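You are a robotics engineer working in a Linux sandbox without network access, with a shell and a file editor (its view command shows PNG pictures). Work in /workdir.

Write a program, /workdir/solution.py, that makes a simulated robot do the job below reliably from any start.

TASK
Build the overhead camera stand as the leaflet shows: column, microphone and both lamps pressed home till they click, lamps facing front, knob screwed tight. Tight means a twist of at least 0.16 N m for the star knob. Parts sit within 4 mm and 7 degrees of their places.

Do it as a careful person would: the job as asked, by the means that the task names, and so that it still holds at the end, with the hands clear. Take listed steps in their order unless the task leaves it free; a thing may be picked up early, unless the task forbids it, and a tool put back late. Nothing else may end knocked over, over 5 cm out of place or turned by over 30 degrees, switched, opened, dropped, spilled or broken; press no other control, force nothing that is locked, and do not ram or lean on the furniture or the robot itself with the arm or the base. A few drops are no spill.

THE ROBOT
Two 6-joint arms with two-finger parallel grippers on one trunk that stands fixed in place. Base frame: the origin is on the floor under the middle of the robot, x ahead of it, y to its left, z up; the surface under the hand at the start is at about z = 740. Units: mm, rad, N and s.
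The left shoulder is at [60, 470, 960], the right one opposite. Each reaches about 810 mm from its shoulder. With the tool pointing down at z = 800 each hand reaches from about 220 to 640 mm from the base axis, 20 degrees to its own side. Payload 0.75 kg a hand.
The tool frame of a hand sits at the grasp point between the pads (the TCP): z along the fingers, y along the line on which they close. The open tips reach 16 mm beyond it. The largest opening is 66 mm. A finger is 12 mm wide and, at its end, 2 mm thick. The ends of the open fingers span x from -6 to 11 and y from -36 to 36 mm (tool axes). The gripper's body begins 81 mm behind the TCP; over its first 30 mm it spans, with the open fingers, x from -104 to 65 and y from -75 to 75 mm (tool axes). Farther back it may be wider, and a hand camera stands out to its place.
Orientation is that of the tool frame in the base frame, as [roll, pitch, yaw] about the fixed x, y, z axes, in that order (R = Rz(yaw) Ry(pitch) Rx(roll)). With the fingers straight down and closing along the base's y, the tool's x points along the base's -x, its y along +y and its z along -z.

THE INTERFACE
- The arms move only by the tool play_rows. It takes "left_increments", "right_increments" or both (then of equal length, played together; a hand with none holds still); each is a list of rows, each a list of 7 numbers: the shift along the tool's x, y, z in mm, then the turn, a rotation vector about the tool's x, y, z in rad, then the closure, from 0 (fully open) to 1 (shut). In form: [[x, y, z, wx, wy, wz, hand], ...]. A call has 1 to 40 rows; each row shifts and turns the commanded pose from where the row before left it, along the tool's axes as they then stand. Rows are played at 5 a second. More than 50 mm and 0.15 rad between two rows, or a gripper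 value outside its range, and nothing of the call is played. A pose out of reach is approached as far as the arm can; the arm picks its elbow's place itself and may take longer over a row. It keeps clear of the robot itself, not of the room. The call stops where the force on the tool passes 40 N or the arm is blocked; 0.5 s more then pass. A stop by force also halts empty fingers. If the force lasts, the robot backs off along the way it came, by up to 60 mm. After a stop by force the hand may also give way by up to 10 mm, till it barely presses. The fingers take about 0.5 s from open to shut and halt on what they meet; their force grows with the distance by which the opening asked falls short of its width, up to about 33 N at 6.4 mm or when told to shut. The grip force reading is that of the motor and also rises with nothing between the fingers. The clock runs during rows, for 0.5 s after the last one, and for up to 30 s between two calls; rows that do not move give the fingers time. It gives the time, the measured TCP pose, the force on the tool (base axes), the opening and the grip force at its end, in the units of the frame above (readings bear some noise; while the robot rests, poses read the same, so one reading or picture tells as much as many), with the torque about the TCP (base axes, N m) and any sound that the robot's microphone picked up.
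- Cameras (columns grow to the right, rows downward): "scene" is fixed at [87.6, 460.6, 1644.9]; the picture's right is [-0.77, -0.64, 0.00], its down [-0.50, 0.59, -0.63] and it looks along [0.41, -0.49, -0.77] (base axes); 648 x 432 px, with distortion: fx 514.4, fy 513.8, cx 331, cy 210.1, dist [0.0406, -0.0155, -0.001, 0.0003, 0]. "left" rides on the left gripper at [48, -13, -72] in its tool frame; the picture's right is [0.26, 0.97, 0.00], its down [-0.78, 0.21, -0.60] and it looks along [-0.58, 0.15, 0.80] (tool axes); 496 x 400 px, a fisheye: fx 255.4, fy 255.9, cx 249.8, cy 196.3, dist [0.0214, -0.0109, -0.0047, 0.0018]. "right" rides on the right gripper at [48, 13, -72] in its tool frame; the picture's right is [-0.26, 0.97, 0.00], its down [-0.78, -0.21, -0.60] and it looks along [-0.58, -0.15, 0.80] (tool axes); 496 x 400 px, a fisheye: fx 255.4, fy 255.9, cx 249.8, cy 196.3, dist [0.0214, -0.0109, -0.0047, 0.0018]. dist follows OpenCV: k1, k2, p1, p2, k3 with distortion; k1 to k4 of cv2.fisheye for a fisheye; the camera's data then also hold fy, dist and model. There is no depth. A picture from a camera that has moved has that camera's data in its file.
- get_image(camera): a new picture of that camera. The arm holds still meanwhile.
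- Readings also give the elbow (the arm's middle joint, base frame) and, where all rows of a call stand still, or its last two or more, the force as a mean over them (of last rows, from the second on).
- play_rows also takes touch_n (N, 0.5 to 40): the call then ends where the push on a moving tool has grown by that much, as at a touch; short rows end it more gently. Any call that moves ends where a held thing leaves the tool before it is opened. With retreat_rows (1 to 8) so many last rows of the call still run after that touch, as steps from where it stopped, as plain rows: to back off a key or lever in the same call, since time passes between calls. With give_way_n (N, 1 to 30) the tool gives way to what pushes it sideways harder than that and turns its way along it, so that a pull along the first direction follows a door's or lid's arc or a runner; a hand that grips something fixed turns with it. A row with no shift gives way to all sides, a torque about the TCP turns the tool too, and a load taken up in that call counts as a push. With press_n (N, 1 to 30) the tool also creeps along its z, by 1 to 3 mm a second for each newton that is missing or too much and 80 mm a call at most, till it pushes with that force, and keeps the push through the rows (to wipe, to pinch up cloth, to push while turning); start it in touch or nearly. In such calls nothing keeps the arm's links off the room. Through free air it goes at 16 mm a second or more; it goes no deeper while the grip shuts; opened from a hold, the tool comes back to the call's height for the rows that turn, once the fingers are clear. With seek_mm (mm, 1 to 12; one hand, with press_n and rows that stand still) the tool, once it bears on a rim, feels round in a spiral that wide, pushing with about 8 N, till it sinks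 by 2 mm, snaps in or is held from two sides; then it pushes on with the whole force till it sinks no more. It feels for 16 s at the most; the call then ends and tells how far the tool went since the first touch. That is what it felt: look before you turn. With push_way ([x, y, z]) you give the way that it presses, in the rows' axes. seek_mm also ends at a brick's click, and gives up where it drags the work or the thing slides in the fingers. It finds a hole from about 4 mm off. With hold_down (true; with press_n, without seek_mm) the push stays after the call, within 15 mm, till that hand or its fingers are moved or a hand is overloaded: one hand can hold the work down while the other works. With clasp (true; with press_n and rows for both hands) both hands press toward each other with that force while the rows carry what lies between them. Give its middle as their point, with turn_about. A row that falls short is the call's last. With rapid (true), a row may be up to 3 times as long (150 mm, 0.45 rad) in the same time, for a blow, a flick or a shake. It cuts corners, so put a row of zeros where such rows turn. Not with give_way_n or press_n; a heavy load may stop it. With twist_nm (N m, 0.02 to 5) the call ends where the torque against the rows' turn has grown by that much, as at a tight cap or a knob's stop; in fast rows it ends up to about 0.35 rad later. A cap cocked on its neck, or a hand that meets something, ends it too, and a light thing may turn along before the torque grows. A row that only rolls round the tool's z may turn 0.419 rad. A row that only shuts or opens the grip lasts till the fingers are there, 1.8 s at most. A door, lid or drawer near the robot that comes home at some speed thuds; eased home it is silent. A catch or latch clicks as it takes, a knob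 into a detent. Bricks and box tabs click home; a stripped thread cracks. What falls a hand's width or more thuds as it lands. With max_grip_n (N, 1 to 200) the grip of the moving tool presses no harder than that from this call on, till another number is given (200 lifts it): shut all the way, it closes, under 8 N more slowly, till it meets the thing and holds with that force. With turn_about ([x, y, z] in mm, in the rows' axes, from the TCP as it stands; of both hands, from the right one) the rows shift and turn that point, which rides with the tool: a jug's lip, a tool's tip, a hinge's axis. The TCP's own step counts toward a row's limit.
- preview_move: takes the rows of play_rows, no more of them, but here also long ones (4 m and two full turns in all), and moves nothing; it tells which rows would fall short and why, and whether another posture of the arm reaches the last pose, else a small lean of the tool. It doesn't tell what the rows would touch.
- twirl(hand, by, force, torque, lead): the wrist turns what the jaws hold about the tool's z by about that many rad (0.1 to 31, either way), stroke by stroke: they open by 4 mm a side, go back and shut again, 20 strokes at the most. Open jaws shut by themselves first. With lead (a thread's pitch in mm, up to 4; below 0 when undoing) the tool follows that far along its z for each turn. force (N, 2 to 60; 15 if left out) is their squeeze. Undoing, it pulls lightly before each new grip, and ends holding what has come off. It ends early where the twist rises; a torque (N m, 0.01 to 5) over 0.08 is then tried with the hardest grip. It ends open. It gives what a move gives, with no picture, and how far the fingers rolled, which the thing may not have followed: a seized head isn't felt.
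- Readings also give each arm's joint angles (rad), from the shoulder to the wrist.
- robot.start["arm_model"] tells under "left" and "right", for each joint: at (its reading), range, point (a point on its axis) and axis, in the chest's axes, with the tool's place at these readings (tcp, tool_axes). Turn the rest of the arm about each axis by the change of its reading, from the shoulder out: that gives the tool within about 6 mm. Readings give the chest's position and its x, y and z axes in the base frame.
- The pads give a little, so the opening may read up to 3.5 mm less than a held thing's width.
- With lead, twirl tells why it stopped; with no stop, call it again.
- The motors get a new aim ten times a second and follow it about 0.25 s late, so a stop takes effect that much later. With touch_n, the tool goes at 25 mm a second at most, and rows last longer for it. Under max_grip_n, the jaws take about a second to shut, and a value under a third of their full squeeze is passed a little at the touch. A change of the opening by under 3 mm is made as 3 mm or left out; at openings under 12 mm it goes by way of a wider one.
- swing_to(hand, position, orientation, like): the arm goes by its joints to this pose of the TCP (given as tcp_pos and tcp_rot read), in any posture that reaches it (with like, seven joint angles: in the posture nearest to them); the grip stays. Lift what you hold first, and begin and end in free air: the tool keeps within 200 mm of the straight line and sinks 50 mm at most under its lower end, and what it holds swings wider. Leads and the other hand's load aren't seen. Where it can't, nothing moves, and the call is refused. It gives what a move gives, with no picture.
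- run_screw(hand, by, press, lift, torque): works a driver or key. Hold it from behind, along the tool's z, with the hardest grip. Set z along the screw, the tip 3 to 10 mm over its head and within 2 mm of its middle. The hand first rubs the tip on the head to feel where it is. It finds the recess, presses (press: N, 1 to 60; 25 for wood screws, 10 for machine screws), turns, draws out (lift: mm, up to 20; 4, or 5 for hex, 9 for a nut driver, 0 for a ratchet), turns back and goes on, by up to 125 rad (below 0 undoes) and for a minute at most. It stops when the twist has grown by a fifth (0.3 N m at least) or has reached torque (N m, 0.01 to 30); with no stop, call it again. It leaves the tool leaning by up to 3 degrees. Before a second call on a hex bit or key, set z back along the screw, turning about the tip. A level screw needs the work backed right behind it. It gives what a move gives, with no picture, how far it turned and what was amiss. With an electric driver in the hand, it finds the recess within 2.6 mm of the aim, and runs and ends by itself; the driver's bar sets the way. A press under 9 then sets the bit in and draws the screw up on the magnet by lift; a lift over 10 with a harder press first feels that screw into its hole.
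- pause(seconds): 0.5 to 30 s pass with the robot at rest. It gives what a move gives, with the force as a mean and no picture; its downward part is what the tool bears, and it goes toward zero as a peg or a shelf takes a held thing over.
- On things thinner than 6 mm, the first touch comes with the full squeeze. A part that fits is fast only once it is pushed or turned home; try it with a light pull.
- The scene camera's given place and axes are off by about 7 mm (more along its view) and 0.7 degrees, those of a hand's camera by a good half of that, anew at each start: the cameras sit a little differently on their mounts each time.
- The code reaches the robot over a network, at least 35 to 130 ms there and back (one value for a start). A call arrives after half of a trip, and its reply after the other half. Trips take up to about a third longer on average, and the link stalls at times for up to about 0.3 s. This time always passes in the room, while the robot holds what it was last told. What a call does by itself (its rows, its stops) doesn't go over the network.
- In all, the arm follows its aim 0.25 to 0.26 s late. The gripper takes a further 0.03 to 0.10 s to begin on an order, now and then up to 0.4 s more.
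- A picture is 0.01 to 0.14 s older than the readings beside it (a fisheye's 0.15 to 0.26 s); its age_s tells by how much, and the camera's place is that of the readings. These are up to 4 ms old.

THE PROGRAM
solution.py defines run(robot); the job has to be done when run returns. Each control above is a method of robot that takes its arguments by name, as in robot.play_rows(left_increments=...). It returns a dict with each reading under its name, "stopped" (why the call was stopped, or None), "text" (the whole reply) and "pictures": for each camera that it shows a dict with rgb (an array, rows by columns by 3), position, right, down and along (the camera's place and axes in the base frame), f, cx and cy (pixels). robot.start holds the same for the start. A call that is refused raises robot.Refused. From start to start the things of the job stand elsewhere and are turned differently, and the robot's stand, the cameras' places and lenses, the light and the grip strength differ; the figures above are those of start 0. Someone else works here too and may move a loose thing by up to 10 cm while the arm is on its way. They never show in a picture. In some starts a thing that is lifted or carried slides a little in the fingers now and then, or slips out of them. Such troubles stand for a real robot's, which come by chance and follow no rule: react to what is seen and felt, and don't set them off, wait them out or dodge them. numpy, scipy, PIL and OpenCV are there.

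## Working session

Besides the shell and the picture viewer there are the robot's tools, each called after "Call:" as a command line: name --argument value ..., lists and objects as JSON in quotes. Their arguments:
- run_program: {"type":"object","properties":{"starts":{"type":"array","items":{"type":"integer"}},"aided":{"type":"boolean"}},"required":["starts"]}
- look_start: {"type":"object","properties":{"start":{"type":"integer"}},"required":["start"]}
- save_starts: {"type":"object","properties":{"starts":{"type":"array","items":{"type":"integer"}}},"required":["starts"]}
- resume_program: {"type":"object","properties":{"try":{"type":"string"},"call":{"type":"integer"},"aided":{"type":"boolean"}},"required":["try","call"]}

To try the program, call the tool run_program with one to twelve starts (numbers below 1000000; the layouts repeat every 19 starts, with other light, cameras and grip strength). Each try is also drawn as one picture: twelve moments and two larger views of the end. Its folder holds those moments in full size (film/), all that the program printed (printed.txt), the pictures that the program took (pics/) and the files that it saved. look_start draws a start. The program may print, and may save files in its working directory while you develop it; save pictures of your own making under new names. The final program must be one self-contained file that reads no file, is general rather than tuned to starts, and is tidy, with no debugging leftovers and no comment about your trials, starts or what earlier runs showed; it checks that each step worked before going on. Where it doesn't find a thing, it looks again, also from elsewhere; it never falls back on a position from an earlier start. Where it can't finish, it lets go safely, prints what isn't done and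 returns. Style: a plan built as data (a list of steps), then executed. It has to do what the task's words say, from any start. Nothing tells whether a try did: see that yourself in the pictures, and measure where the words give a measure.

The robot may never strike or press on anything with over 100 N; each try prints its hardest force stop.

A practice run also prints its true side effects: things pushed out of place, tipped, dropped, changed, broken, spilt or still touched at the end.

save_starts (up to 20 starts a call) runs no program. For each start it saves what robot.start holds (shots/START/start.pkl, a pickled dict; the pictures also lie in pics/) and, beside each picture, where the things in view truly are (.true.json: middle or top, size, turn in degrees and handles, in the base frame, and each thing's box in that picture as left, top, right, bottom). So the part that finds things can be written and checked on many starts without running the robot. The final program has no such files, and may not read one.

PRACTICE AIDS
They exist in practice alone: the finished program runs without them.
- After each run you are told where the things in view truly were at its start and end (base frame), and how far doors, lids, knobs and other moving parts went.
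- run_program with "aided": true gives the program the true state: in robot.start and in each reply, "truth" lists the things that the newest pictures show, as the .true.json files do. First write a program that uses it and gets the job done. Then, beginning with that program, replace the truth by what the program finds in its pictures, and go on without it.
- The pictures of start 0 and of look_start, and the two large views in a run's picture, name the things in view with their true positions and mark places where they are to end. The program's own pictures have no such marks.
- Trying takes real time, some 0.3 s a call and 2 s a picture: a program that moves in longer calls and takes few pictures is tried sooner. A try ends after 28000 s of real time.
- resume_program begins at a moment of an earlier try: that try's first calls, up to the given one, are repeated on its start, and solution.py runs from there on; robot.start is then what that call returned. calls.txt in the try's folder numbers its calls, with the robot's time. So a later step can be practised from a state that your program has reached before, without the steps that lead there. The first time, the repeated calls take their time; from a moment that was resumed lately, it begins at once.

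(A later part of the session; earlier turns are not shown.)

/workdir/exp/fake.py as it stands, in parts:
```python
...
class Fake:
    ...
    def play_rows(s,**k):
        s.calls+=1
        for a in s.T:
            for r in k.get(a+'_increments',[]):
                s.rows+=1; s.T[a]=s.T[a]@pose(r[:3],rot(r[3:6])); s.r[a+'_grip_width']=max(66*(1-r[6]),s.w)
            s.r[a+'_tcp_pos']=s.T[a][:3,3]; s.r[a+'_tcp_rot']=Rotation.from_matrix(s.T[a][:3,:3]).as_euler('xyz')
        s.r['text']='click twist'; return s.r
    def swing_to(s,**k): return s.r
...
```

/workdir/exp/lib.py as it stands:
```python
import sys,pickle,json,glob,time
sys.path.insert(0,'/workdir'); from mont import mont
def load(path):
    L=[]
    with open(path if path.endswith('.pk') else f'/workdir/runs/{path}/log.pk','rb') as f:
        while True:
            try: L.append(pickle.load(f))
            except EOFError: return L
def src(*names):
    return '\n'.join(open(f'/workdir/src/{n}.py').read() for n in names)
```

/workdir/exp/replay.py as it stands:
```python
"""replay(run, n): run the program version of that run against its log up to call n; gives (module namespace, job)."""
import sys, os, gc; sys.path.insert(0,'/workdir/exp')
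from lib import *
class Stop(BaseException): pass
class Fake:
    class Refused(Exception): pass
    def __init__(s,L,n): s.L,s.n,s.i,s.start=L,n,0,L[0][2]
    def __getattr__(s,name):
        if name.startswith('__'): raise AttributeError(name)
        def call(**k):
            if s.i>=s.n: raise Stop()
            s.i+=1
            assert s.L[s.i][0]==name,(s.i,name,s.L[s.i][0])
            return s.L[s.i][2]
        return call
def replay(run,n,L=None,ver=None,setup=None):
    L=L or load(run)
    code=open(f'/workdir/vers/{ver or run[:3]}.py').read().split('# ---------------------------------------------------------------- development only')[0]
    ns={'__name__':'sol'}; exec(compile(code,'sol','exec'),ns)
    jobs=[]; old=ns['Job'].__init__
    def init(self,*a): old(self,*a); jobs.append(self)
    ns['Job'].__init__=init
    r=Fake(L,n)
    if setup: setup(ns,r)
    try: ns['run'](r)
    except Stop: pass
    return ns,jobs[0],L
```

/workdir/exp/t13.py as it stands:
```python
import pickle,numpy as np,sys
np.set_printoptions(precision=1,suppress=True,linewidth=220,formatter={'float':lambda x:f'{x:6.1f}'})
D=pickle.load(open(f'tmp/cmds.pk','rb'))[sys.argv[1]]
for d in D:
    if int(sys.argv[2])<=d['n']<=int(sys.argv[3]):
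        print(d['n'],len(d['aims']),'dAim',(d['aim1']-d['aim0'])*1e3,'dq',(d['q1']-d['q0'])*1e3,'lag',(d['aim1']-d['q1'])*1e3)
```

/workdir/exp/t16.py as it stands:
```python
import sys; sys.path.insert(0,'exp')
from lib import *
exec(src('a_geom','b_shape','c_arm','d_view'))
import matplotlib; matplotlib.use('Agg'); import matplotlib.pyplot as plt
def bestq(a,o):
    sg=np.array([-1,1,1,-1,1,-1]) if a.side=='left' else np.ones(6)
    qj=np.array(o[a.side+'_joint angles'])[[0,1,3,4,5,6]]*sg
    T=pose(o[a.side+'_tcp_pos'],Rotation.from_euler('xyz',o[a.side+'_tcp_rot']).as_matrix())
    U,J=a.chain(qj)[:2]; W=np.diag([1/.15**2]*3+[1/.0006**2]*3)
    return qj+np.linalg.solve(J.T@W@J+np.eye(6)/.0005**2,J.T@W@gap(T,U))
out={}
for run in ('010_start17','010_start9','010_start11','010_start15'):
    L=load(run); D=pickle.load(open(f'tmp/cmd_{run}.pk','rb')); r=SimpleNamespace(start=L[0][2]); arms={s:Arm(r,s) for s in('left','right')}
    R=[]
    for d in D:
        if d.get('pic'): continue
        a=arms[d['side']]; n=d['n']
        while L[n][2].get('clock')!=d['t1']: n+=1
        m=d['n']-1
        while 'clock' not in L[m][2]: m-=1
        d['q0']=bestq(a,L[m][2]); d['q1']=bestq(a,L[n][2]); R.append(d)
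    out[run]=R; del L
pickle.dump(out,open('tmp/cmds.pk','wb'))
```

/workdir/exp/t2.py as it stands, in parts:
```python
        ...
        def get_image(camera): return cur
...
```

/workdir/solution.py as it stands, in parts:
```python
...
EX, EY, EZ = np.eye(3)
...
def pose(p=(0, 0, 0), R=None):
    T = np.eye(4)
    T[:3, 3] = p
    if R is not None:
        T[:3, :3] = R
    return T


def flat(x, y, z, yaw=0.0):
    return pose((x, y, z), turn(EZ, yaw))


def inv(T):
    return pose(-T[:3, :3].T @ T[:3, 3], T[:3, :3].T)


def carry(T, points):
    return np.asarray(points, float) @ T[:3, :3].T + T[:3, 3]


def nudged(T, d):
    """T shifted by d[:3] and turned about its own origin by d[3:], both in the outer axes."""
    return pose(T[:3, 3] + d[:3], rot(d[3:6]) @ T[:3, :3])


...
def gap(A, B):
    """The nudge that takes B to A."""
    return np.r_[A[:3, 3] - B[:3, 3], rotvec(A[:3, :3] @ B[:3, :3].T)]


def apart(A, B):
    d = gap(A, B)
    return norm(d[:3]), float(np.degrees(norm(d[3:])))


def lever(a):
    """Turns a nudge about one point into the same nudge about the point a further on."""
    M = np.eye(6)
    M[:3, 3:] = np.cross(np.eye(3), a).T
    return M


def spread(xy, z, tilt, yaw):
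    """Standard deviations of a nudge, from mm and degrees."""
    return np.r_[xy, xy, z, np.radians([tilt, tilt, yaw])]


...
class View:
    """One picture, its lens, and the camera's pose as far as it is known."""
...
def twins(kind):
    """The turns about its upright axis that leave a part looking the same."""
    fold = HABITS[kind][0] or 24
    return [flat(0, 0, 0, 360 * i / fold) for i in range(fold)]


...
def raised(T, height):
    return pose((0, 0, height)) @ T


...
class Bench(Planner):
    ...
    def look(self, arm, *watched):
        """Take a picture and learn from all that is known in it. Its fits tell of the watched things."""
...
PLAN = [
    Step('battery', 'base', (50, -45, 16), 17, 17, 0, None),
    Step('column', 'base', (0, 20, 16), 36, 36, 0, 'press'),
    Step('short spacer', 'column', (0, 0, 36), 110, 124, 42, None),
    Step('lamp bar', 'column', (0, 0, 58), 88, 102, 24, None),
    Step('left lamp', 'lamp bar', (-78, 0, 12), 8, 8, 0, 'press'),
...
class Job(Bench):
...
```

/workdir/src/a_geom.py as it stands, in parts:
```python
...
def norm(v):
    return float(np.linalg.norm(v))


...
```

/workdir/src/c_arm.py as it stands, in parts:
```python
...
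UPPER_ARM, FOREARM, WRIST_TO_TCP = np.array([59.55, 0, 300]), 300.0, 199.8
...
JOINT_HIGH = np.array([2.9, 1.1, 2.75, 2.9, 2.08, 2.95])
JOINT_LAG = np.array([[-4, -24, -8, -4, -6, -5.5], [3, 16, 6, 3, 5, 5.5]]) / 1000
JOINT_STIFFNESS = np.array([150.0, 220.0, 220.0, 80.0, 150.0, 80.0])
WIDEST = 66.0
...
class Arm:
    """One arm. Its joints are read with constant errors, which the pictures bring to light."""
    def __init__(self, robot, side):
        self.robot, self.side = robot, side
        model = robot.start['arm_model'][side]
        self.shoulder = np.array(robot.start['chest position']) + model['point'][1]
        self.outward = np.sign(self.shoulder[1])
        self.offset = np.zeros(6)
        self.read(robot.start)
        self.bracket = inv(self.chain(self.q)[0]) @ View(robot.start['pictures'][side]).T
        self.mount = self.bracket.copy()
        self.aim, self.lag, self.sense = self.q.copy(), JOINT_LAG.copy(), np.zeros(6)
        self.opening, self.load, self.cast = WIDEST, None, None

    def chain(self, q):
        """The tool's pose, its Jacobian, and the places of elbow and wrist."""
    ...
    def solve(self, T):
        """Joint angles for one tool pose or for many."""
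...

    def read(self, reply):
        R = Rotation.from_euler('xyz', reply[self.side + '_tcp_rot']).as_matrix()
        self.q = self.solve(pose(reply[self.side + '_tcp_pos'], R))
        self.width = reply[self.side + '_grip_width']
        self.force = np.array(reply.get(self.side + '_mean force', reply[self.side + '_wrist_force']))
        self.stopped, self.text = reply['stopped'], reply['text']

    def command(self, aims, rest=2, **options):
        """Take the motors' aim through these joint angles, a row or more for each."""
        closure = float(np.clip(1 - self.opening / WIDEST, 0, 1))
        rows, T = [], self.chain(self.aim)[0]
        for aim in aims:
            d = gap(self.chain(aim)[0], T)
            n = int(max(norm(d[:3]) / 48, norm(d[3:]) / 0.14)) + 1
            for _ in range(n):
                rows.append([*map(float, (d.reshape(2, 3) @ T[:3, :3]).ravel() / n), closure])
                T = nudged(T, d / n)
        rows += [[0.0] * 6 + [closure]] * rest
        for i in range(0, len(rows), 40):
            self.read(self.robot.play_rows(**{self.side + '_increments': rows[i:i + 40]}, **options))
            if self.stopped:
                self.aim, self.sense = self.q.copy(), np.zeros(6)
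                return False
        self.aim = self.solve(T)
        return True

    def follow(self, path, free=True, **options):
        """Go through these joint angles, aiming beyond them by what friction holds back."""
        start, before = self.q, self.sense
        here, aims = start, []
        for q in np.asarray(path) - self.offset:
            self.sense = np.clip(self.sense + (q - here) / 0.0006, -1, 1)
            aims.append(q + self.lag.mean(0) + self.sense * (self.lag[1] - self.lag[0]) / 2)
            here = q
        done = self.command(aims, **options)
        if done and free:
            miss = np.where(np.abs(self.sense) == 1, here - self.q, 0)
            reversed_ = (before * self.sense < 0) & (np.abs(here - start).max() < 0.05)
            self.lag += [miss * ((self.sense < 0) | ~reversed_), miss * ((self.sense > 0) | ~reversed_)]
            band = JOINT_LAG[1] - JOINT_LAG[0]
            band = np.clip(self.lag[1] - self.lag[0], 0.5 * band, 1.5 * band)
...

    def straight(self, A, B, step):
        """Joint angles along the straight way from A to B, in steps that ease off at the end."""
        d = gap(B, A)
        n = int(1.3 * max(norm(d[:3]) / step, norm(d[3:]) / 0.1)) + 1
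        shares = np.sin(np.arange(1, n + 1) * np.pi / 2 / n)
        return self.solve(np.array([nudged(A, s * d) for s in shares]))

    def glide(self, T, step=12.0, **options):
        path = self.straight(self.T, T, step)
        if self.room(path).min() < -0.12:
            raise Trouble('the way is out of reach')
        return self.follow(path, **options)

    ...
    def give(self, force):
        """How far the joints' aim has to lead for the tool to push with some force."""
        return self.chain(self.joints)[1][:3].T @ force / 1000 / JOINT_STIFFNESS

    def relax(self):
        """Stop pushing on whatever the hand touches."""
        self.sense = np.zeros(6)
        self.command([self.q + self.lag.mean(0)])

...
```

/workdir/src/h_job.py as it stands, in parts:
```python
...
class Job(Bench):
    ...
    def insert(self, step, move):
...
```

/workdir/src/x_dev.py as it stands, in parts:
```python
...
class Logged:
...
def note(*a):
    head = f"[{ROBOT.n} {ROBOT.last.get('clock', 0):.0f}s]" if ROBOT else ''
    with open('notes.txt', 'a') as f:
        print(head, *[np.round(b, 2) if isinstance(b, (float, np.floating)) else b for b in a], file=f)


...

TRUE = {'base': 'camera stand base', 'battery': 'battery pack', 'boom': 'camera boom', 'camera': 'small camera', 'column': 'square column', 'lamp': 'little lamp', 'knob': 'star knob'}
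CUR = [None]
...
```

```bash
cd /workdir && sed -i '/matplotlib/d' exp/t16.py && python3 exp/t16.py; python3 exp/t13.py 010_start15 99 118;  python3 exp/t13.py 010_start15 138 157
```

```text
99 28 dAim [ 749.8 -104.5  246.6   34.4  -92.4  901.2] dq [ 749.5 -143.1  221.3   35.0  -71.2  901.9] lag [  -0.2   -9.5    9.3    3.1  -13.3   -7.3]
101 3 dAim [ -10.4   17.7    5.0    3.2  -18.3  -20.7] dq [  -6.0   16.0   10.6    4.4  -27.0  -17.4] lag [  -4.7   -7.8    3.7    1.9   -4.6  -10.6]
102 1 dAim [   5.3    0.9  -16.4   -5.4   12.8   -3.4] dq [   0.2    3.7   -7.1   -2.2   14.0  -10.2] lag [   0.4  -10.6   -5.6   -1.4   -5.8   -3.7]
103 1 dAim [   1.0  -46.3   12.4    1.9   -8.8   19.4] dq [   0.3  -12.7    5.3   -2.5   -9.6   18.7] lag [   1.1  -44.3    1.5    3.0   -5.0   -3.0]
104 1 dAim [   0.4   43.6   -9.3    1.9    6.5  -15.1] dq [  -0.1    4.0   -0.2    4.0    0.0  -14.0] lag [   1.6   -4.7   -7.6    1.0    1.4   -4.1]
105 1 dAim [   0.5    5.0   -0.3   -0.5    1.1    6.4] dq [   2.6    8.4   -0.4    0.1   -0.5    4.2] lag [  -0.6   -8.1   -7.5    0.4    3.0   -1.9]
107 1 dAim [  -6.9  -41.4    1.0   -2.1    3.5  -11.9] dq [  -2.6   -6.1   -0.8    1.1    7.7  -11.4] lag [  -4.9  -43.4   -5.6   -2.8   -1.2   -2.5]
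108 1 dAim [   4.0   39.0   -2.2   -0.9  -10.8    7.9] dq [   0.3    4.3   -0.6   -6.6   -9.6    6.9] lag [  -1.2   -8.7   -7.3    2.9   -2.4   -1.5]
109 1 dAim [  -0.7    0.3   -1.6   10.8    9.5   -7.8] dq [   0.0    0.6   -1.5   15.8    7.4   -4.5] lag [  -1.9   -9.0   -7.3   -2.0   -0.3   -4.8]
110 1 dAim [   0.6  -26.4    6.7   -8.8   -6.3    6.1] dq [  -0.3    0.0   -0.3   -5.4   -0.2    0.1] lag [  -1.0  -35.4   -0.3   -5.5   -6.4    1.2]
111 1 dAim [   1.1   -9.9    2.3   -3.6   -1.6    0.5] dq [   1.1   -0.7    3.7  -10.8   -7.2    5.4] lag [  -1.0  -44.6   -1.7    1.7   -0.8   -3.8]
113 1 dAim [  -5.1   -2.2    5.5   12.0   -9.2  -11.8] dq [  -1.4   -1.4    0.2   10.8    0.2   -7.6] lag [  -4.7  -45.4    3.5    2.9  -10.2   -7.9]
114 1 dAim [  -0.0   -1.5    6.4   -8.6  -10.5    7.7] dq [  -2.3    0.0    1.9   -0.2   -9.9   -1.6] lag [  -2.5  -46.9    8.0   -5.5  -10.8    1.3]
115 1 dAim [   7.0   -1.9    5.2   -7.1   -1.4    7.3] dq [   3.5   -3.6   11.7  -13.5   -7.3   10.8] lag [   1.0  -45.3    1.5    0.8   -4.9   -2.2]
116 1 dAim [  -4.5   37.7  -15.6   17.4   14.0  -18.6] dq [  -0.5   -0.2   -1.9   12.2    7.1  -16.2] lag [  -3.0   -7.3  -12.2    6.0    2.0   -4.7]
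117 1 dAim [  -1.0    2.9   -6.0  -10.5    0.0   14.5] dq [  -0.7    5.3   -9.6   -4.9    5.3    6.3] lag [  -3.3   -9.7   -8.6    0.3   -3.2    3.5]
138 30 dAim [-653.9  291.1 -537.0 -313.4  364.0 1251.5] dq [-654.8  247.3 -543.7 -309.3  364.4 1244.2] lag [  -0.7   -5.1   -5.2   -2.7   -1.3    4.8]
140 2 dAim [   0.2   10.1    7.4    2.1  -17.5    2.9] dq [   0.2   11.0    5.7   -1.3  -15.6    6.5] lag [  -0.6   -6.0   -3.5    0.7   -3.3    1.3]
141 1 dAim [  -1.0  -42.8    3.0   -1.7   -3.1  -10.4] dq [  -0.2   -0.5    1.4    1.9   -2.9   -7.1] lag [  -1.4  -48.3   -2.0   -2.9   -3.5   -2.0]
142 1 dAim [  -0.5   11.5  -13.8   -1.5   13.9    7.5] dq [  -0.7   -0.6   -1.1   -0.7    7.8    0.7] lag [  -1.2  -36.3  -14.6   -3.7    2.6    4.8]
143 1 dAim [  -0.8   29.7   -2.0    1.6  -11.0    1.5] dq [  -0.7   -0.3   -1.0    1.6   -8.8    7.1] lag [  -1.3   -6.2  -15.7   -3.7    0.4   -0.9]
144 1 dAim [   2.5   -4.8   17.5   -1.4    6.8  -11.4] dq [  -0.1    0.5    7.9   -1.3    3.9   -7.0] lag [   1.3  -11.5   -6.1   -3.8    3.3   -5.3]
146 1 dAim [   1.8  -38.2   -0.9   -3.3  -12.8    9.4] dq [   0.3   -0.4    5.0   -1.2  -10.0    3.7] lag [   2.9  -49.3  -12.0   -5.9    0.6    0.4]
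147 1 dAim [   0.9   -0.3  -17.1   -3.6    7.2    1.7] dq [   3.2   -0.2  -14.4   -8.4    7.8    2.9] lag [   0.6  -49.4  -14.7   -1.1    0.0   -0.9]
148 1 dAim [  -6.4   -0.8   11.3   13.6   -8.0   -9.2] dq [  -1.3   -1.1    4.4    5.9   -8.2    0.2] lag [  -4.4  -49.0   -7.8    6.6    0.2  -10.3]
149 1 dAim [  -1.3   28.1    1.3   -1.0    7.8   -2.4] dq [  -4.1   -0.2   -0.4    8.9   14.0   -7.7] lag [  -1.7  -20.7   -6.2   -3.4   -6.0   -5.0]
150 1 dAim [   8.0  -18.0    4.8   -6.0  -11.3   15.2] dq [   3.8   -0.4    1.9   -2.3  -11.1    7.8] lag [   2.5  -38.3   -3.3   -7.1   -6.2    2.4]
152 1 dAim [  -3.1   -8.1   -2.2   -2.8    3.1  -12.9] dq [   0.0   -0.3   -0.2   -6.9   -0.0   -5.0] lag [  -0.6  -46.2   -5.3   -3.0   -3.0   -5.5]
153 1 dAim [  -2.7   43.5  -10.1   13.0    9.1   -0.9] dq [  -3.1    0.2    4.9   11.8   -3.3   -3.2] lag [  -0.2   -2.8  -20.4   -1.9    9.3   -3.2]
154 1 dAim [   4.1    2.8   -7.8  -11.6    8.0   10.3] dq [   2.4    2.7   -6.3  -14.1    8.8   12.2] lag [   1.5   -2.7  -21.9    0.6    8.5   -5.0]
155 1 dAim [  -3.4  -45.2   17.8    5.9  -17.3  -11.5] dq [  -0.5   -0.6    4.7    9.6  -10.6  -16.0] lag [  -1.5  -47.4   -8.8   -3.2    1.8   -0.5]
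156 1 dAim [  -1.0   43.7  -16.1   -6.0   15.0    8.3] dq [   0.2    1.3   -4.8   -6.8   10.6    8.7] lag [  -2.7   -5.0  -20.0   -2.3    6.2   -0.9]
```

```bash
cd /workdir && cat > exp/t17.py <<'E'
import sys; sys.path.insert(0,'exp')
from lib import *
exec(src('a_geom','b_shape','c_arm','d_view'))
np.set_printoptions(precision=1,suppress=True,linewidth=220,formatter={'float':lambda x:f'{x:6.1f}'})
ALL=pickle.load(open('tmp/cmds.pk','rb'))
a=Arm.__new__(Arm); a.shoulder=np.zeros(3)
def torque(q):
    T,J,e,w=a.chain(q); ax=J[3:].T
    ms=[(0.8,e*.5,1),(0.35,e,1),(0.6,(e+w)/2,3),(0.15,w,4),(0.85,w+95*T[:3,2],5)]
    t=np.zeros(6)
    for j,o in enumerate([0*e,0*e,e,w,w,w]):
        for m,p,k in ms:
            if j<=k: t[j]+=np.cross(p-o,[0,0,-9.81*m])@ax[j]/1000
    return t
rows=[]
for run,D in ALL.items():
    for d in D:
        if not d['ok'] or not d['free'] or len(d['aims'])==0 or np.linalg.norm(d['F'])>8: continue
        seq=np.vstack([d['aim0'],d['aims']]); dq=d['q1']-d['q0']
        t=torque(d['q1'])
        for j in range(6):
            da=np.diff(seq[:,j]); s=np.sign(da[-1])
            k=len(da)
            while k>0 and da[k-1]*s>=0: k-=1
            run_=abs(da[k:].sum())
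            if (k==0 and dq[j]*s>0.004) or run_>0.08:
                rows.append((run,d['side'],j,s,(d['aim1']-d['q1'])[j]*1e3,t[j],len(da),abs(da[-1])*1e3,d['q1'][j]))
for j in range(6):
    print('joint',j+1)
    for run in ALL:
      for side in('left','right'):
        R=np.array([r[3:] for r in rows if r[0]==run and r[1]==side and r[2]==j])
        s,lag,t,n,last,q=R.T
        M=np.c_[1+0*s,s]
        if j in(1,2,4): M=np.c_[M,t,s*abs(t)] if j!=4 else np.c_[M,t]
        x=np.linalg.lstsq(M,lag,rcond=None)[0]; e=lag-M@x
        print('  ',run[4:],side[0],len(s),x,'sd long %.1f short %.1f'%(e[n>3].std(),e[n<=3].std()),'s*e long %.1f short %.1f'%((s*e)[n>3].mean(),(s*e)[n<=3].mean()),'t %.1f..%.1f'%(t.min(),t.max()))
E
python3 exp/t17.py
```

```text
joint 1
   start17 l 46 [  -1.3    2.2] sd long 4.9 short 4.5 s*e long -0.5 short 1.0 t 0.0..0.0
   start17 r 44 [  -0.2    2.1] sd long 6.2 short 2.1 s*e long -0.8 short 2.0 t 0.0..0.0
   start9 l 53 [  -0.1    2.3] sd long 5.3 short 5.4 s*e long -1.1 short 2.2 t 0.0..0.0
   start9 r 49 [   2.0    2.4] sd long 6.0 short 5.4 s*e long -0.5 short 1.2 t 0.0..0.0
   start11 l 64 [   0.0    1.2] sd long 5.0 short 2.8 s*e long -0.9 short 0.7 t 0.0..0.0
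   start11 r 41 [   0.9    2.1] sd long 3.0 short 2.2 s*e long -0.2 short 0.1 t 0.0..0.0
   start15 l 21 [  -1.1    1.8] sd long 2.4 short 1.1 s*e long 0.3 short -0.7 t 0.0..0.0
   start15 r 27 [   0.4    2.0] sd long 5.3 short 1.9 s*e long -0.5 short 1.3 t 0.0..0.0
joint 2
   start17 l 87 [  11.8   19.1   -3.4    0.1] sd long 9.3 short 10.0 s*e long 0.6 short -0.6 t 1.3..10.4
   start17 r 61 [  17.6   23.7   -3.7   -0.7] sd long 9.1 short 8.5 s*e long -0.0 short 0.0 t 2.0..9.9
   start9 l 60 [   2.8    9.0   -2.9    1.4] sd long 10.0 short 9.9 s*e long -0.8 short 1.3 t 2.1..10.5
   start9 r 77 [  -7.2    9.5   -1.4    1.4] sd long 9.0 short 10.2 s*e long 0.0 short -0.0 t 1.8..9.9
   start11 l 73 [   7.9   18.7   -3.0    0.1] sd long 8.1 short 7.5 s*e long 0.2 short -0.3 t 2.2..10.3
   start11 r 49 [  -2.3   12.2   -2.6    0.9] sd long 2.3 short 3.5 s*e long -0.3 short 0.2 t 2.9..9.6
   start15 l 42 [   1.3   14.2   -3.3    0.8] sd long 2.5 short 3.2 s*e long -0.2 short 0.1 t 3.1..9.9
   start15 r 42 [  -2.0    2.4   -2.7    1.8] sd long 4.7 short 2.9 s*e long 0.1 short -0.1 t 2.6..10.6
joint 3
   start17 l 85 [  -8.6   10.6    2.0   -1.5] sd long 5.7 short 8.5 s*e long 0.1 short -0.1 t 2.2..3.9
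   start17 r 76 [ -12.7   16.6    3.5   -2.9] sd long 9.0 short 10.6 s*e long 0.3 short -0.2 t 2.4..4.1
   start9 l 64 [  -7.5   -0.6    0.4    1.9] sd long 8.3 short 15.5 s*e long 1.1 short -1.3 t 2.4..4.0
   start9 r 97 [   4.7    2.7   -3.0    0.8] sd long 4.2 short 3.9 s*e long 1.3 short -0.9 t 1.5..4.0
   start11 l 86 [  11.8    1.7   -3.7    1.0] sd long 5.6 short 5.5 s*e long -0.2 short 0.2 t 2.3..3.8
   start11 r 80 [  10.8   16.3   -5.6   -2.2] sd long 4.9 short 7.2 s*e long 0.9 short -0.2 t 2.8..4.2
   start15 l 61 [  61.6   73.1  -18.1  -17.3] sd long 2.8 short 6.0 s*e long -0.6 short 0.2 t 3.6..4.0
   start15 r 43 [  33.1    9.6  -10.1   -1.3] sd long 6.5 short 4.8 s*e long 1.1 short -0.7 t 3.3..3.9
joint 4
   start17 l 79 [   5.0    1.4] sd long 9.8 short 8.6 s*e long 2.3 short -0.8 t -0.3..0.2
   start17 r 76 [  -5.9    2.0] sd long 10.5 short 9.1 s*e long 0.3 short -0.2 t -0.5..0.2
   start9 l 51 [   7.0    2.1] sd long 9.5 short 6.9 s*e long -0.5 short 0.6 t -0.3..0.1
   start9 r 78 [  -0.6    1.2] sd long 3.4 short 4.3 s*e long 0.3 short -0.2 t -0.3..0.3
   start11 l 73 [   4.3    0.2] sd long 8.8 short 9.3 s*e long 0.7 short -0.2 t -0.0..0.2
   start11 r 72 [  -3.9    1.3] sd long 4.0 short 4.6 s*e long 0.3 short -0.1 t -0.2..0.2
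   start15 l 45 [   9.6    1.3] sd long 8.0 short 6.8 s*e long 0.8 short -0.3 t -0.3..0.1
   start15 r 36 [   2.3    0.7] sd long 4.8 short 3.6 s*e long 1.0 short -0.6 t -0.4..0.1
joint 5
   start17 l 103 [  -1.6    2.7  -15.2] sd long 4.7 short 4.9 s*e long -0.0 short 0.0 t -0.1..0.2
   start17 r 100 [  -4.0    2.1   -3.3] sd long 6.3 short 6.4 s*e long 0.2 short -0.1 t -0.5..0.3
   start9 l 81 [   3.6    2.4  -14.9] sd long 5.0 short 5.9 s*e long 1.4 short -1.1 t -0.2..0.2
   start9 r 107 [  -0.1    3.3   -8.9] sd long 4.2 short 3.5 s*e long 1.1 short -0.8 t -0.4..0.2
   start11 l 111 [  -2.1    2.4   -5.2] sd long 3.7 short 4.2 s*e long -0.0 short 0.0 t -0.0..0.1
   start11 r 84 [  -0.4    3.0   -4.2] sd long 4.1 short 5.2 s*e long 0.7 short -0.2 t -0.0..0.5
   start15 l 65 [  -2.3    2.7   26.3] sd long 3.1 short 3.9 s*e long 0.8 short -0.2 t -0.0..0.2
   start15 r 43 [  -4.3    1.9   15.0] sd long 5.1 short 3.7 s*e long -0.1 short 0.0 t -0.0..0.2
joint 6
   start17 l 83 [  -2.2    2.4] sd long 7.8 short 6.9 s*e long -0.8 short 0.4 t -0.0..0.0
   start17 r 90 [   4.5    3.0] sd long 8.6 short 7.5 s*e long 0.5 short -0.2 t -0.0..0.0
   start9 l 75 [  -2.3    1.8] sd long 6.9 short 4.8 s*e long -1.0 short 0.8 t -0.0..0.0
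   start9 r 88 [   2.4    2.0] sd long 6.4 short 3.8 s*e long -0.5 short 0.3 t -0.0..0.0
   start11 l 86 [  -3.0    1.7] sd long 7.7 short 6.2 s*e long -2.1 short 1.0 t -0.0..0.0
   start11 r 77 [   3.6    1.6] sd long 5.1 short 5.7 s*e long 1.6 short -0.3 t -0.0..0.0
   start15 l 63 [  -4.2    2.1] sd long 4.0 short 2.7 s*e long 1.5 short -0.4 t -0.0..0.0
   start15 r 42 [  -1.1    1.6] sd long 7.4 short 3.4 s*e long -1.4 short 0.9 t -0.0..0.0
```

```bash
cd /workdir && cat >> exp/t17.py <<'E'
print()
for side in ('right',):
  for d in ALL['010_start17']:
    if d['side']!=side: continue
    if not d['ok']: print(d['n'],'STOP'); continue
    if len(d['aims'])>6 and d['free']:
        seq=np.vstack([d['aim0'],d['aims']]); s=np.sign(seq[-1]-seq[-3]); t=torque(d['q1'])
        model=s*np.array([2,6+1.4*t[1],6,1.5,3,2])-[0,2.9*t[1],2*t[2],0,0,0]
        print(d['n'],len(d['aims']),(d['aim1']-d['q1'])*1e3-model,s.astype(int),'q',d['q1'].round(1),'%.1f'%(d['t1']-(d['t0'] or 0)))
E
python3 exp/t17.py | sed -n '/^$/,$p' | sed -E 's/ +/ /g' | cut -c1-150
```

```text
4 7 [ -1.7 -0.5 4.2 3.3 -1.8 1.2] [-1 -1 1 -1 -1 -1] q [ 0.6 0.2 1.5 -0.0 1.4 0.9] 2.7
9 14 [ 4.4 0.1 0.9 1.2 -0.4 5.1] [ 1 -1 1 -1 -1 -1] q [ 0.6 -0.5 2.2 -0.0 1.3 0.4] 15.8
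11 12 [ 2.7 -1.3 -0.4 1.8 2.9 3.3] [ 1 1 -1 -1 -1 -1] q [ 1.0 0.2 1.6 -0.1 1.2 0.2] 19.7
13 19 [ 2.2 -6.6 4.8 0.3 0.8 4.1] [-1 -1 1 1 1 -1] q [ -0.1 -0.3 2.0 -0.0 1.5 -0.1] 26.0
63 17 [ -0.5 -1.2 2.2 4.0 0.8 -2.1] [ 1 1 -1 -1 -1 -1] q [ 0.4 0.6 1.5 -0.0 1.1 -1.1] 5.4
77 26 [ 2.7 0.6 -1.1 -0.6 0.7 -1.2] [ 0 1 1 -1 -1 1] q [ 1.1 0.6 1.3 -0.0 1.2 -0.6] 135.8
105 24 [ 0.6 -7.9 4.8 2.8 0.2 5.5] [-1 -1 1 -1 1 1] q [ -0.1 -0.3 2.0 -0.0 1.4 -0.1] 171.8
307 23 [ 3.2 7.6 -21.8 -3.9 15.2 5.1] [ 1 1 -1 1 -1 -1] q [ 0.9 0.7 1.1 -0.0 1.4 -0.1] 6.0
321 STOP
326 22 [ 9.2 10.5 -2.6 -20.9 -0.7 17.3] [-1 -1 1 1 1 -1] q [ -0.1 -0.3 2.0 0.0 1.5 -0.1] 516.9
368 19 [ 0.4 21.0 3.3 -13.4 -3.4 6.1] [ 1 1 -1 1 -1 -1] q [ 0.6 0.6 1.5 0.3 0.9 -1.1] 5.2
377 21 [ -1.9 9.6 29.9 4.2 -18.9 -3.7] [ 0 -1 1 1 -1 -1] q [ 1.0 0.7 0.8 0.2 1.4 -0.8] 600.4
423 17 [ -8.2 19.1 4.1 -14.8 -3.4 6.9] [-1 -1 1 -1 -1 1] q [ 0.5 0.3 2.0 0.1 0.5 -0.4] 656.0
436 29 [ -4.1 19.8 6.9 2.7 -0.8 -4.2] [ 0 1 1 1 -1 -1] q [ 1.0 0.6 1.0 0.0 1.2 -0.2] 678.3
460 25 [ 15.2 7.7 3.5 -25.1 0.1 22.3] [-1 -1 1 -1 1 1] q [ -0.1 -0.3 2.0 0.0 1.4 -0.1] 709.7
477 18 [ -2.8 16.4 12.2 -18.9 -7.0 13.0] [ 1 1 -1 -1 -1 1] q [ 0.7 0.5 1.8 -0.5 0.6 1.0] 5.0
486 26 [ -0.0 13.0 8.2 -5.4 -9.5 1.0] [ 0 1 1 -1 -1 1] q [ 1.1 0.8 0.8 -0.3 1.2 0.7] 993.5
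507 17 [ -2.9 21.7 5.6 -16.2 -0.5 8.2] [-1 -1 1 1 -1 1] q [ 0.6 0.3 2.0 -0.2 0.7 1.2] 1020.6
521 36 [ -0.0 23.1 2.8 -1.3 2.6 -1.5] [ 0 1 1 1 1 -1] q [ 0.8 0.5 1.8 1.7 1.1 0.8] 1046.1
548 25 [ 18.6 3.9 6.2 -24.3 -6.2 23.4] [-1 -1 1 -1 1 -1] q [ -0.1 -0.3 2.0 0.0 1.5 -0.1] 1081.8
569 14 [ 4.2 15.7 10.0 -24.6 -7.6 22.3] [ 1 1 1 -1 -1 -1] q [ 0.6 0.2 2.1 -0.0 0.8 -0.9] 5.4
579 32 [ 6.3 10.2 30.9 -5.0 -20.0 5.4] [ 0 1 1 -1 -1 1] q [ 1.2 0.6 1.0 -0.1 1.5 -0.4] 1141.0
607 27 [ 13.6 -3.9 12.0 -26.9 -6.0 22.5] [-1 -1 1 1 -1 1] q [ -0.1 -0.3 2.0 0.0 1.4 -0.1] 6.9
```

```bash
cd /workdir && cat > exp/t18.py <<'E'
import sys; sys.path.insert(0,'exp')
from lib import *
exec(src('a_geom','b_shape','c_arm','d_view'))
np.set_printoptions(precision=1,suppress=True,linewidth=220,formatter={'float':lambda x:f'{x:6.2f}'})
ALL=pickle.load(open('tmp/cmds.pk','rb'))
a=Arm.__new__(Arm); a.shoulder=np.zeros(3)
def torque(q):
    T,J,e,w=a.chain(q); ax=J[3:].T
    ms=[(0.8,e*.5,1),(0.35,e,1),(0.6,(e+w)/2,3),(0.15,w,4),(0.85,w+95*T[:3,2],5)]
    t=np.zeros(6)
    for j,o in enumerate([0*e,0*e,e,w,w,w]):
        for m,p,k in ms:
            if j<=k: t[j]+=np.cross(p-o,[0,0,-9.81*m])@ax[j]/1000
    return t
rows=[]
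for run,D in ALL.items():
    dead=set()
    for d in D:
        if not d['ok']: dead.add(d['side'])
        if d['side'] in dead or not d['free'] or len(d['aims'])==0 or np.linalg.norm(d['F'])>8: continue
        seq=np.vstack([d['aim0'],d['aims']]); dq=d['q1']-d['q0']
        t=torque(d['q1'])
        for j in range(6):
            da=np.diff(seq[:,j]); s=np.sign(da[-1])
            k=len(da)
            while k>0 and da[k-1]*s>=0: k-=1
            run_=abs(da[k:].sum())
            if (k==0 and dq[j]*s>0.004) or run_>0.08:
                rows.append((run,d['side'],j,s,(d['aim1']-d['q1'])[j]*1e3,t[j],len(da),abs(da[-1])*1e3,d['q1'][j],d['n']))
for j in range(6):
    R=np.array([r[3:] for r in rows if r[2]==j]); key=[r[0][9:]+r[1][0] for r in rows if r[2]==j]
    s,lag,t,n,last,q,_=R.T
    M=np.c_[1+0*s,s]
    if j in(1,2): M=np.c_[M,t,s*abs(t)]
    if j in(3,4): M=np.c_[M,t]
    x=np.linalg.lstsq(M,lag,rcond=None)[0]; e=lag-M@x; key=np.array(key)
    print('j',j+1,len(s),x,'sd long %.1f short %.1f'%(e[n>3].std(),e[n<=3].std()),'s*e long %.1f short %.1f'%((s*e)[n>3].mean(),(s*e)[n<=3].mean()))
    print('    ',' '.join(f'{k}:{e[key==k].mean():.1f}/{(s*e)[key==k].mean():.1f}/{e[key==k].std():.1f}' for k in sorted(set(key))))
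E
python3 exp/t18.py; python3 - <<'E'
import sys; sys.path.insert(0,'/workdir/exp')
from lib import *
L=load('010_start17')
for i in (1,321): print(L[i][1] if i==1 else '', [l for l in L[i][2]['text'].split('\n') if not l.startswith(('truth','left','right','chest'))])
E
```

```text
j 1 178 [  0.16   2.52] sd long 2.5 short 3.2 s*e long -0.0 short 0.0
     11l:-0.3/-0.6/2.7 11r:0.8/-0.4/2.6 15l:-1.4/-0.9/2.2 15r:-0.5/0.3/2.2 17l:0.5/-0.1/1.8 17r:0.8/0.7/1.9 9l:1.3/0.4/1.7 9r:-2.2/1.5/4.6
j 2 272 [ -3.53   8.49  -2.69   1.32] sd long 3.5 short 3.5 s*e long -0.0 short 0.0
     11l:-0.6/0.4/3.0 11r:1.9/0.3/3.2 15l:-0.1/1.3/3.4 15r:1.0/-1.0/3.7 17l:-0.5/-0.6/3.0 17r:0.0/-0.2/2.8 9l:-3.3/-1.3/3.4 9r:0.7/1.2/2.2
j 3 339 [ 15.24   9.94  -6.27  -1.09] sd long 6.1 short 7.2 s*e long 0.7 short -0.4
     11l:2.5/-1.7/5.5 11r:-1.9/2.1/7.2 15l:-0.5/-1.0/5.8 15r:3.9/-0.5/5.7 17l:4.5/-0.6/5.3 17r:-3.1/0.7/8.4 9l:-5.1/-0.5/6.8 9r:1.0/-0.3/3.2
j 4 268 [ -0.26   0.46 -38.67] sd long 3.4 short 4.8 s*e long 0.5 short -0.2
     11l:2.3/-0.1/2.2 11r:-3.5/0.0/3.8 15l:4.9/0.6/3.4 15r:-1.5/0.0/4.8 17l:-0.9/-0.1/2.5 17r:1.3/-0.6/2.0 9l:0.6/-0.5/3.0 9r:0.5/-0.0/2.6
j 5 382 [ -0.43   2.57   0.06] sd long 4.7 short 5.2 s*e long 0.2 short -0.1
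     11l:-2.4/0.1/4.0 11r:-1.1/0.6/5.1 15l:2.3/-0.2/4.0 15r:-3.2/-0.5/4.6 17l:-2.3/0.9/4.4 17r:2.2/-1.4/4.5 9l:4.3/-0.7/4.6 9r:-0.4/0.6/2.9
j 6 325 [ -0.07   1.81] sd long 4.1 short 5.1 s*e long 0.4 short -0.2
     11l:0.7/0.8/3.1 11r:3.7/-0.4/5.8 15l:-4.1/0.1/3.1 15r:-1.6/0.4/3.7 17l:1.2/0.4/2.7 17r:2.4/-0.4/3.0 9l:-1.0/-0.7/3.3 9r:-0.8/0.9/3.1
{'hand': 'left', 'position': [429.5, 261.80000000000007, 997.0000000000001], 'orientation': [3.136, -0.010000000000000009, -3.141]} ['clock: 0.8']
 ['clock: 505.8', 'stops so far: 3, the hardest at 42 N', 'stopped in row 3 (right hand): the force on the tool passed its limit at 41 N (the readings are from after the stop); the commanded pose is now the measured one']
```

```bash
cd /workdir
python3 - <<'E'
s=open('/workdir/src/c_arm.py').read()
a=s.index('    def read(self, reply):'); b=s.index('    def straight(self')
s=s[:a]+'''    def read(self, reply):
        """Take in the readings; those of the joints and of the tool's pose correct each other."""
        R = Rotation.from_euler('xyz', reply[self.side + '_tcp_rot']).as_matrix()
        q = np.delete(reply[self.side + '_joint angles'], 2) * np.where([1, 0, 0, 1, 0, 1], -self.outward, 1)
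        T, J = self.chain(q)[:2]
        weighted = J.T / spread(0.15, 0.15, 0.035, 0.035) ** 2
        miss = gap(pose(reply[self.side + '_tcp_pos'], R), T)
        self.q = q + np.linalg.solve(weighted @ J + np.eye(6) / 0.0005 ** 2, weighted @ miss)
        self.width = reply[self.side + '_grip_width']
        self.force = np.array(reply.get(self.side + '_mean force', reply[self.side + '_wrist_force']))
        self.stopped, self.text = reply['stopped'], reply['text']

    def lead(self, q, sense):
        """How far the motors' aim has to lie beyond joints that move one way (1) or the other (-1)."""
        out = UPPER_ARM[0] * np.cos(q[1]) + UPPER_ARM[2] * np.sin(q[1]) + FOREARM * np.sin(q[1] + q[2])
        sag = np.array([0, 9 - 0.0715 * out, -7, 0, 0, 0])
        friction = np.array([2.5, 2.5 + 0.035 * out, 6, 1.5, 2.6, 2])
        return self.trim + (sag + sense * friction) / 1000

    def command(self, aims, rest=2, **options):
        """Take the motors' aim through these joint angles, a row or more for each."""
        closure = float(np.clip(1 - self.opening / WIDEST, 0, 1))
        rows, T = [], self.chain(self.aim)[0]
        for aim in aims:
            d = gap(self.chain(aim)[0], T)
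            n = int(max(norm(d[:3]) / 48, norm(d[3:]) / 0.14)) + 1
            for _ in range(n):
                rows.append([*map(float, (d.reshape(2, 3) @ T[:3, :3]).ravel() / n), closure])
                T = nudged(T, d / n)
        rows += [[0.0] * 6 + [closure]] * rest
        heard = ''
        for i in range(0, len(rows), 40):
            self.read(self.robot.play_rows(**{self.side + '_increments': rows[i:i + 40]}, **options))
            self.text = heard = heard + self.text
            if self.stopped:
                self.lose_aim()
                return False
        self.aim = self.solve(T)
        return True

    def lose_aim(self):
        """After a stop or a twirl the motors aim at about where the arm is."""
        self.aim, self.sense, self.synced = self.q.copy(), np.zeros(6), False

    def follow(self, path, free=True, push=0.0, **options):
        """Go through these joint angles, aiming beyond them by what friction holds back and a push takes."""
        here, aims = self.q, []
        for q in np.asarray(path) - self.offset:
            self.sense = np.clip(self.sense + (q - here) / 0.0006, -1, 1)
            aims.append(q + self.lead(q, self.sense) + push)
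            here = q
        done = self.command(aims, **options)
        if done and free:
            self.trim = np.clip(self.trim + (np.abs(self.sense) == 1) * (here - self.q) * 0.7, -0.04, 0.04)
        return done

'''+s[b:]
s=s.replace('''JOINT_LAG = np.array([[-4, -24, -8, -4, -6, -5.5], [3, 16, 6, 3, 5, 5.5]]) / 1000\n''','')
s=s.replace("self.aim, self.lag, self.sense = self.q.copy(), JOINT_LAG.copy(), np.zeros(6)\n        self.opening","self.trim = np.zeros(6)\n        self.lose_aim()\n        self.opening")
a=s.index('    def relax(self):')
s=s[:a]+'''    def stir(self, point, radius, force):
        """Bear down on something while a point of the tool goes round in circles. The shoulder stays out of it."""
        T, J = self.chain(self.joints)[:2]
        weights = np.diag([1, 1, 1, 40, 40, 100.0])
        move = np.linalg.pinv(weights @ lever(carry(T, point) - T[:3, 3]) @ J * [1, 0, 1, 1, 1, 1]) @ weights
        count = 6 + int(2 * radius)
        angles = np.arange(2 * count + 1) * 2 * np.pi / count
        radii = radius * np.interp(angles / np.pi, [0, 0.7, 2, 3.7, 4], [0, 0.6, 0.8, 1, 0])
        circles = radii * [np.cos(angles), np.sin(angles), *np.zeros((3, len(angles))), 0.012 * np.sin(2.5 * angles)]
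        push = self.give(-force * EZ)
        self.sense[1] = np.sign(push[1])
        return self.follow(self.joints + (move @ circles).T, free=False, push=push)

    def relax(self):
        """Stop pushing on whatever the hand touches."""
        self.sense = np.zeros(6)
        self.command([self.q + self.lead(self.q, 0)], rest=1)

    def grip(self, opening, **options):
        if opening != self.opening:
            self.opening = opening
            self.command([], rest=3, **options)

    def resync(self):
        """In free air, give the motors an aim that is known."""
        self.trim, self.sense = np.zeros(6), np.zeros(6)
        self.aim = self.q + self.lead(self.q, 0)
        T = self.chain(self.aim)[0]
        self.read(self.robot.swing_to(hand=self.side, position=T[:3, 3].tolist(),
                                      orientation=Rotation.from_matrix(T[:3, :3]).as_euler('xyz').tolist()))
        self.synced = True

    def picture(self):
        view = View(self.robot.get_image(camera=self.side)['pictures'][self.side])
        view.arm, view.q, view.opening, view.T = self, self.q, self.width, self.T @ self.mount
        return view


'''
open('/workdir/src/c_arm.py','w').write(s)
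E
cat > exp/mkstate.py <<'E'
"""mkstate.py RUN CALL -> src/y_state.py (state of the job at that call, for resume_program)"""
import sys,os,base64,zlib; sys.path.insert(0,'/workdir/exp')
from replay import *
run,n=sys.argv[1],int(sys.argv[2])
f=f'/workdir/runs/{run}/state{n:04d}.pk'
if os.path.exists(f): st=pickle.load(open(f,'rb'))
else:
    ns,job,L=replay(run,n)
    ns['ROBOT']=None
    code=open('/workdir/src/x_dev.py').read(); exec(code[code.index('def dump_state'):code.index('def load_state')],ns)
    st=ns['dump_state'](job,L[0][2])
open('/workdir/src/y_state.py','w').write('\nSTATE = '+repr(base64.b64encode(zlib.compress(pickle.dumps(st))).decode())+'\n')
print('state of',run,n,len(pickle.dumps(st)))
E
python3 - <<'E'
s=open('/workdir/src/x_dev.py').read()
s=s.replace("TRUE = {",'''def dump_state(job, start):
    def ref(x):
        if isinstance(x, Arm): return ('@arm', x.side)
        if isinstance(x, Thing): return ('@thing', x.name)
        if type(x) is list: return [ref(y) for y in x]
        return x
    skip = ('robot', 'shape', 'slot', 'things', 'arms', 'parts', 'boards', 'base')
    plain = lambda o: {k: ref(v) for k, v in vars(o).items() if k not in skip}
    start = {k: v for k, v in start.items() if k not in ('text', 'truth')}
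    start['pictures'] = {k: dict(v, rgb=np.zeros((8, 8, 3), np.uint8)) for k, v in start['pictures'].items()}
    return dict(start=start, job=plain(job), arms=[plain(a) for a in job.arms], things=[plain(t) for t in job.things])


def load_state(robot):
    import base64, zlib
    st = pickle.loads(zlib.decompress(base64.b64decode(STATE)))
    job = Job(SimpleNamespace(start=st['start']))
    def deref(x):
        if type(x) is tuple and x and isinstance(x[0], str) and x[0] == '@arm': return next(a for a in job.arms if a.side == x[1])
        if type(x) is tuple and x and isinstance(x[0], str) and x[0] == '@thing': return next(t for t in job.things if t.name == x[1])
        if type(x) is list: return [deref(y) for y in x]
        return x
    for o, d in [(job, st['job']), *zip(job.arms, st['arms']), *zip(job.things, st['things'])]:
        vars(o).update({k: deref(v) for k, v in d.items()})
    for o in [job, *job.arms]:
        o.robot = robot
    robot.first = st['start']
    return job


TRUE = {''',1)
open('/workdir/src/x_dev.py','w').write(s)
E
python3 exp/mkstate.py 010_start15 203; cat build.sh
cat > src/z_exp.py <<'E'


def run(robot):
    global ROBOT
    ROBOT = robot = Logged(robot)
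    job = load_state(robot)
    arm = job.arms[0]
    arm.read(robot.start)
    part, carrier, step = arm.load, job.parts['column'], PLAN[2]
    CUR[0] = step
    twin = min(twins(part.kind), key=lambda twin: apart(carrier.T @ twin, part.T)[1])
    tool = lambda h, aside=(0, 0), yaw=0: carrier.T @ flat(*np.add(step.seat, (*aside, h)), yaw) @ twin @ inv(part.local)
    miss = lambda: carry(inv(carrier.T), part.T[:3, 3]) - step.seat
    arm.glide(tool(135), 6)
    arm.resync()
    arm.glide(tool(138), 6)
    job.look(arm, part)
    trials = [((0, 0), 0), ((0, 0), 0), ((1.5, 0), 0), ((-1.5, 0), 0), ((0, 1.5), 0), ((0, -1.5), 0), ((2, 2), 0), ((-2, 2), 0), ((2, -2), 0), ((-2, -2), 0),
              ((0, 0), 4), ((1, 1), -4), ((3.5, 0), 0), ((0, -3.5), 0)]
    for aside, yaw in trials:
        arm.glide(tool(122, aside, yaw), 6)
        a = miss()
        arm.glide(tool(114, aside, yaw), 3)
        b = miss()
        arm.glide(tool(105, aside, yaw), 3, free=False)
        out = [miss(), arm.force]
        for radius in (2, 3.5, 5):
            if miss()[2] < 106.3:
                break
            arm.stir(part.local[:3, 3], radius, 6)
            out += [miss(), arm.force]
        tr = {t['name']: t for t in robot.last['truth']}
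        note('TRIAL', aside, yaw, a, b, '|', *out, tr['short spacer']['centre'], tr['camera stand base']['centre'])
        arm.glide(raised(arm.T, 130 - miss()[2]), 6, free=False)
    job.look(arm, part)
    for aside, yaw in [((2, 2), 0), ((-2, -2), 0), ((3.5, 0), 0)]:
        arm.glide(tool(122, aside, yaw), 6)
        arm.glide(tool(110, aside, yaw), 3)
        b = miss()
        arm.command([], rest=3, press_n=8, seek_mm=6, push_way=(-arm.T[2, :3]).tolist())
        note('SEEK', aside, b, miss(), arm.force)
        arm.lose_aim()
        arm.glide(raised(arm.T, 135 - miss()[2]), 6, free=False)
        arm.resync()
        arm.glide(tool(138), 6)
        job.look(arm, part)
E
./build.sh solution.py a_geom b_shape c_arm d_view e_parts f_world g_plan h_job x_dev y_state z_exp; python3 -c "import ast;ast.parse(open('solution.py').read())"
```

```text
state of 010_start15 203 117353
#!/bin/bash
# build.sh OUT parts...
out=$1; shift; cd /workdir; for p in "$@"; do cat src/$p.py; done > $out; python3 -m py_compile $out && wc -l $out
1985 solution.py
```

Call:
resume_program --try "010_start15" --call 203 --aided true

```text
start 15: the program crashed; ended at 352 s after 0 calls; force stops 1, the hardest at 42 N; side effects: cs short is still touched; picture: runs/011_start15/film.png
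truly, at the start (base frame, mm): camera stand base middle [528.0, -15.0, 766.0], turned -97.0 degrees; battery pack middle [550.0, -340.0, 781.0], turned -90.0 degrees; short spacer middle [586.0, 185.0, 769.0], turned -86.0 degrees; lamp bar middle [501.0, 250.0, 779.0], turned -86.0 degrees; long spacer middle [581.0, 255.0, 778.0], turned -86.0 degrees; camera boom middle [471.0, -190.0, 781.0], turned -90.0 degrees; counterweight middle [445.0, -439.0, 752.0], turned -15.0 degrees; small camera middle [390.0, -330.0, 766.0], turned -90.0 degrees; square column middle [577.0, 325.0, 824.0], turned -86.0 degrees; little lamp middle [419.0, 290.0, 776.0], turned -86.0 degrees; little lamp middle [424.0, 200.0, 776.0], turned -86.0 degrees; star knob middle [460.0, -270.0, 771.0], turned -90.0 degrees; microphone middle [470.0, -345.0, 781.0], turned -90.0 degrees; boom parts board middle [465.0, -270.0, 753.0], turned -90.0 degrees; column parts board middle [496.0, 250.0, 753.0], turned -86.0 degrees
truly, at the end (base frame, mm): camera stand base middle [350.0, -32.0, 766.0], turned -100.0 degrees; battery pack middle [298.0, -71.0, 795.0], turned -100.0 degrees; short spacer middle [368.0, -35.0, 921.0], turned -100.0 degrees; lamp bar middle [501.0, 250.0, 779.0], turned -86.0 degrees; long spacer middle [581.0, 255.0, 778.0], turned -86.0 degrees; camera boom middle [471.0, -190.0, 781.0], turned -90.0 degrees; counterweight middle [445.0, -439.0, 752.0], turned -15.0 degrees; small camera middle [390.0, -330.0, 766.0], turned -90.0 degrees; square column middle [369.0, -35.0, 838.0], turned 170.0 degrees; little lamp middle [418.0, 290.0, 776.0], turned -86.0 degrees; little lamp middle [424.0, 200.0, 776.0], turned -86.0 degrees; star knob middle [460.0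, -270.0, 771.0], turned -90.0 degrees; microphone middle [470.0, -345.0, 781.0], turned -90.0 degrees; boom parts board middle [465.0, -270.0, 753.0], turned -90.0 degrees; column parts board middle [496.0, 250.0, 753.0], turned -86.0 degrees
Traceback (most recent call last):
  File "solution.py", line 1945, in run
    job = load_state(robot)
  File "solution.py", line 1860, in load_state
    job = Job(SimpleNamespace(start=st['start']))
  File "solution.py", line 1377, in __init__
    arms = [Arm(robot, side) for side in ('left', 'right')]
            ~~~^^^^^^^^^^^^^
  File "solution.py", line 326, in __init__
    self.read(robot.start)
    ~~~~~~~~~^^^^^^^^^^^^^
  File "solution.py", line 382, in read
    self.stopped, self.text = reply['stopped'], reply['text']
                                                ~~~~~^^^^^^^^
KeyError: 'text'
```

```bash
cd /workdir && sed -i "s/    start\['pictures'\] = {k: dict/    start['text'] = ''\n    start['pictures'] = {k: dict/" src/x_dev.py && python3 exp/mkstate.py 010_start15 203 && ./build.sh solution.py a_geom b_shape c_arm d_view e_parts f_world g_plan h_job x_dev y_state z_exp && cat > exp/smoke.py <<'E'
"""smoke.py RUN CALL: run solution.py against a robot that always repeats logged replies (catches crashes early)."""
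import sys,os,runpy; sys.path.insert(0,'/workdir/exp')
from lib import *
L=load(sys.argv[1]); n=int(sys.argv[2]); os.makedirs('/workdir/tmp/smoke',exist_ok=True); os.chdir('/workdir/tmp/smoke'); os.system('rm -f *')
class Stop(BaseException): pass
class R:
    class Refused(Exception): pass
    start=L[n][2]; k=0
    def __getattr__(s,name):
        def call(**k):
            R.k+=1
            if R.k>int(sys.argv[3]): raise Stop()
            import json; json.dumps(k)
            return next(o for m,kk,o in L[n::-1] if (m=='get_image')==(name=='get_image') and (name!='get_image' or kk==k))
        return call
try: runpy.run_path('/workdir/solution.py')['run'](R())
except Stop: pass
os.system('tail -n 4 notes.txt | cut -c1-200')
E
python3 exp/smoke.py 010_start15 203 25
```

```text
state of 010_start15 203 117361
1986 solution.pyTraceback (most recent call last):
  File "/workdir/exp/smoke.py", line 16, in <module>
    try: runpy.run_path('/workdir/solution.py')['run'](R())
         ~~~~~~~~~~~~~~~~~~~~~~~~~~~~~~~~~~~~~~~~~~~~~^^^^^
  File "/workdir/solution.py", line 1948, in run
    arm.read(robot.start)
    ~~~~~~~~^^^^^^^^^^^^^
  File "/workdir/solution.py", line 374, in read
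    R = Rotation.from_euler('xyz', reply[self.side + '_tcp_rot']).as_matrix()
                                   ~~~~~^^^^^^^^^^^^^^^^^^^^^^^^
KeyError: 'left_tcp_rot'
```

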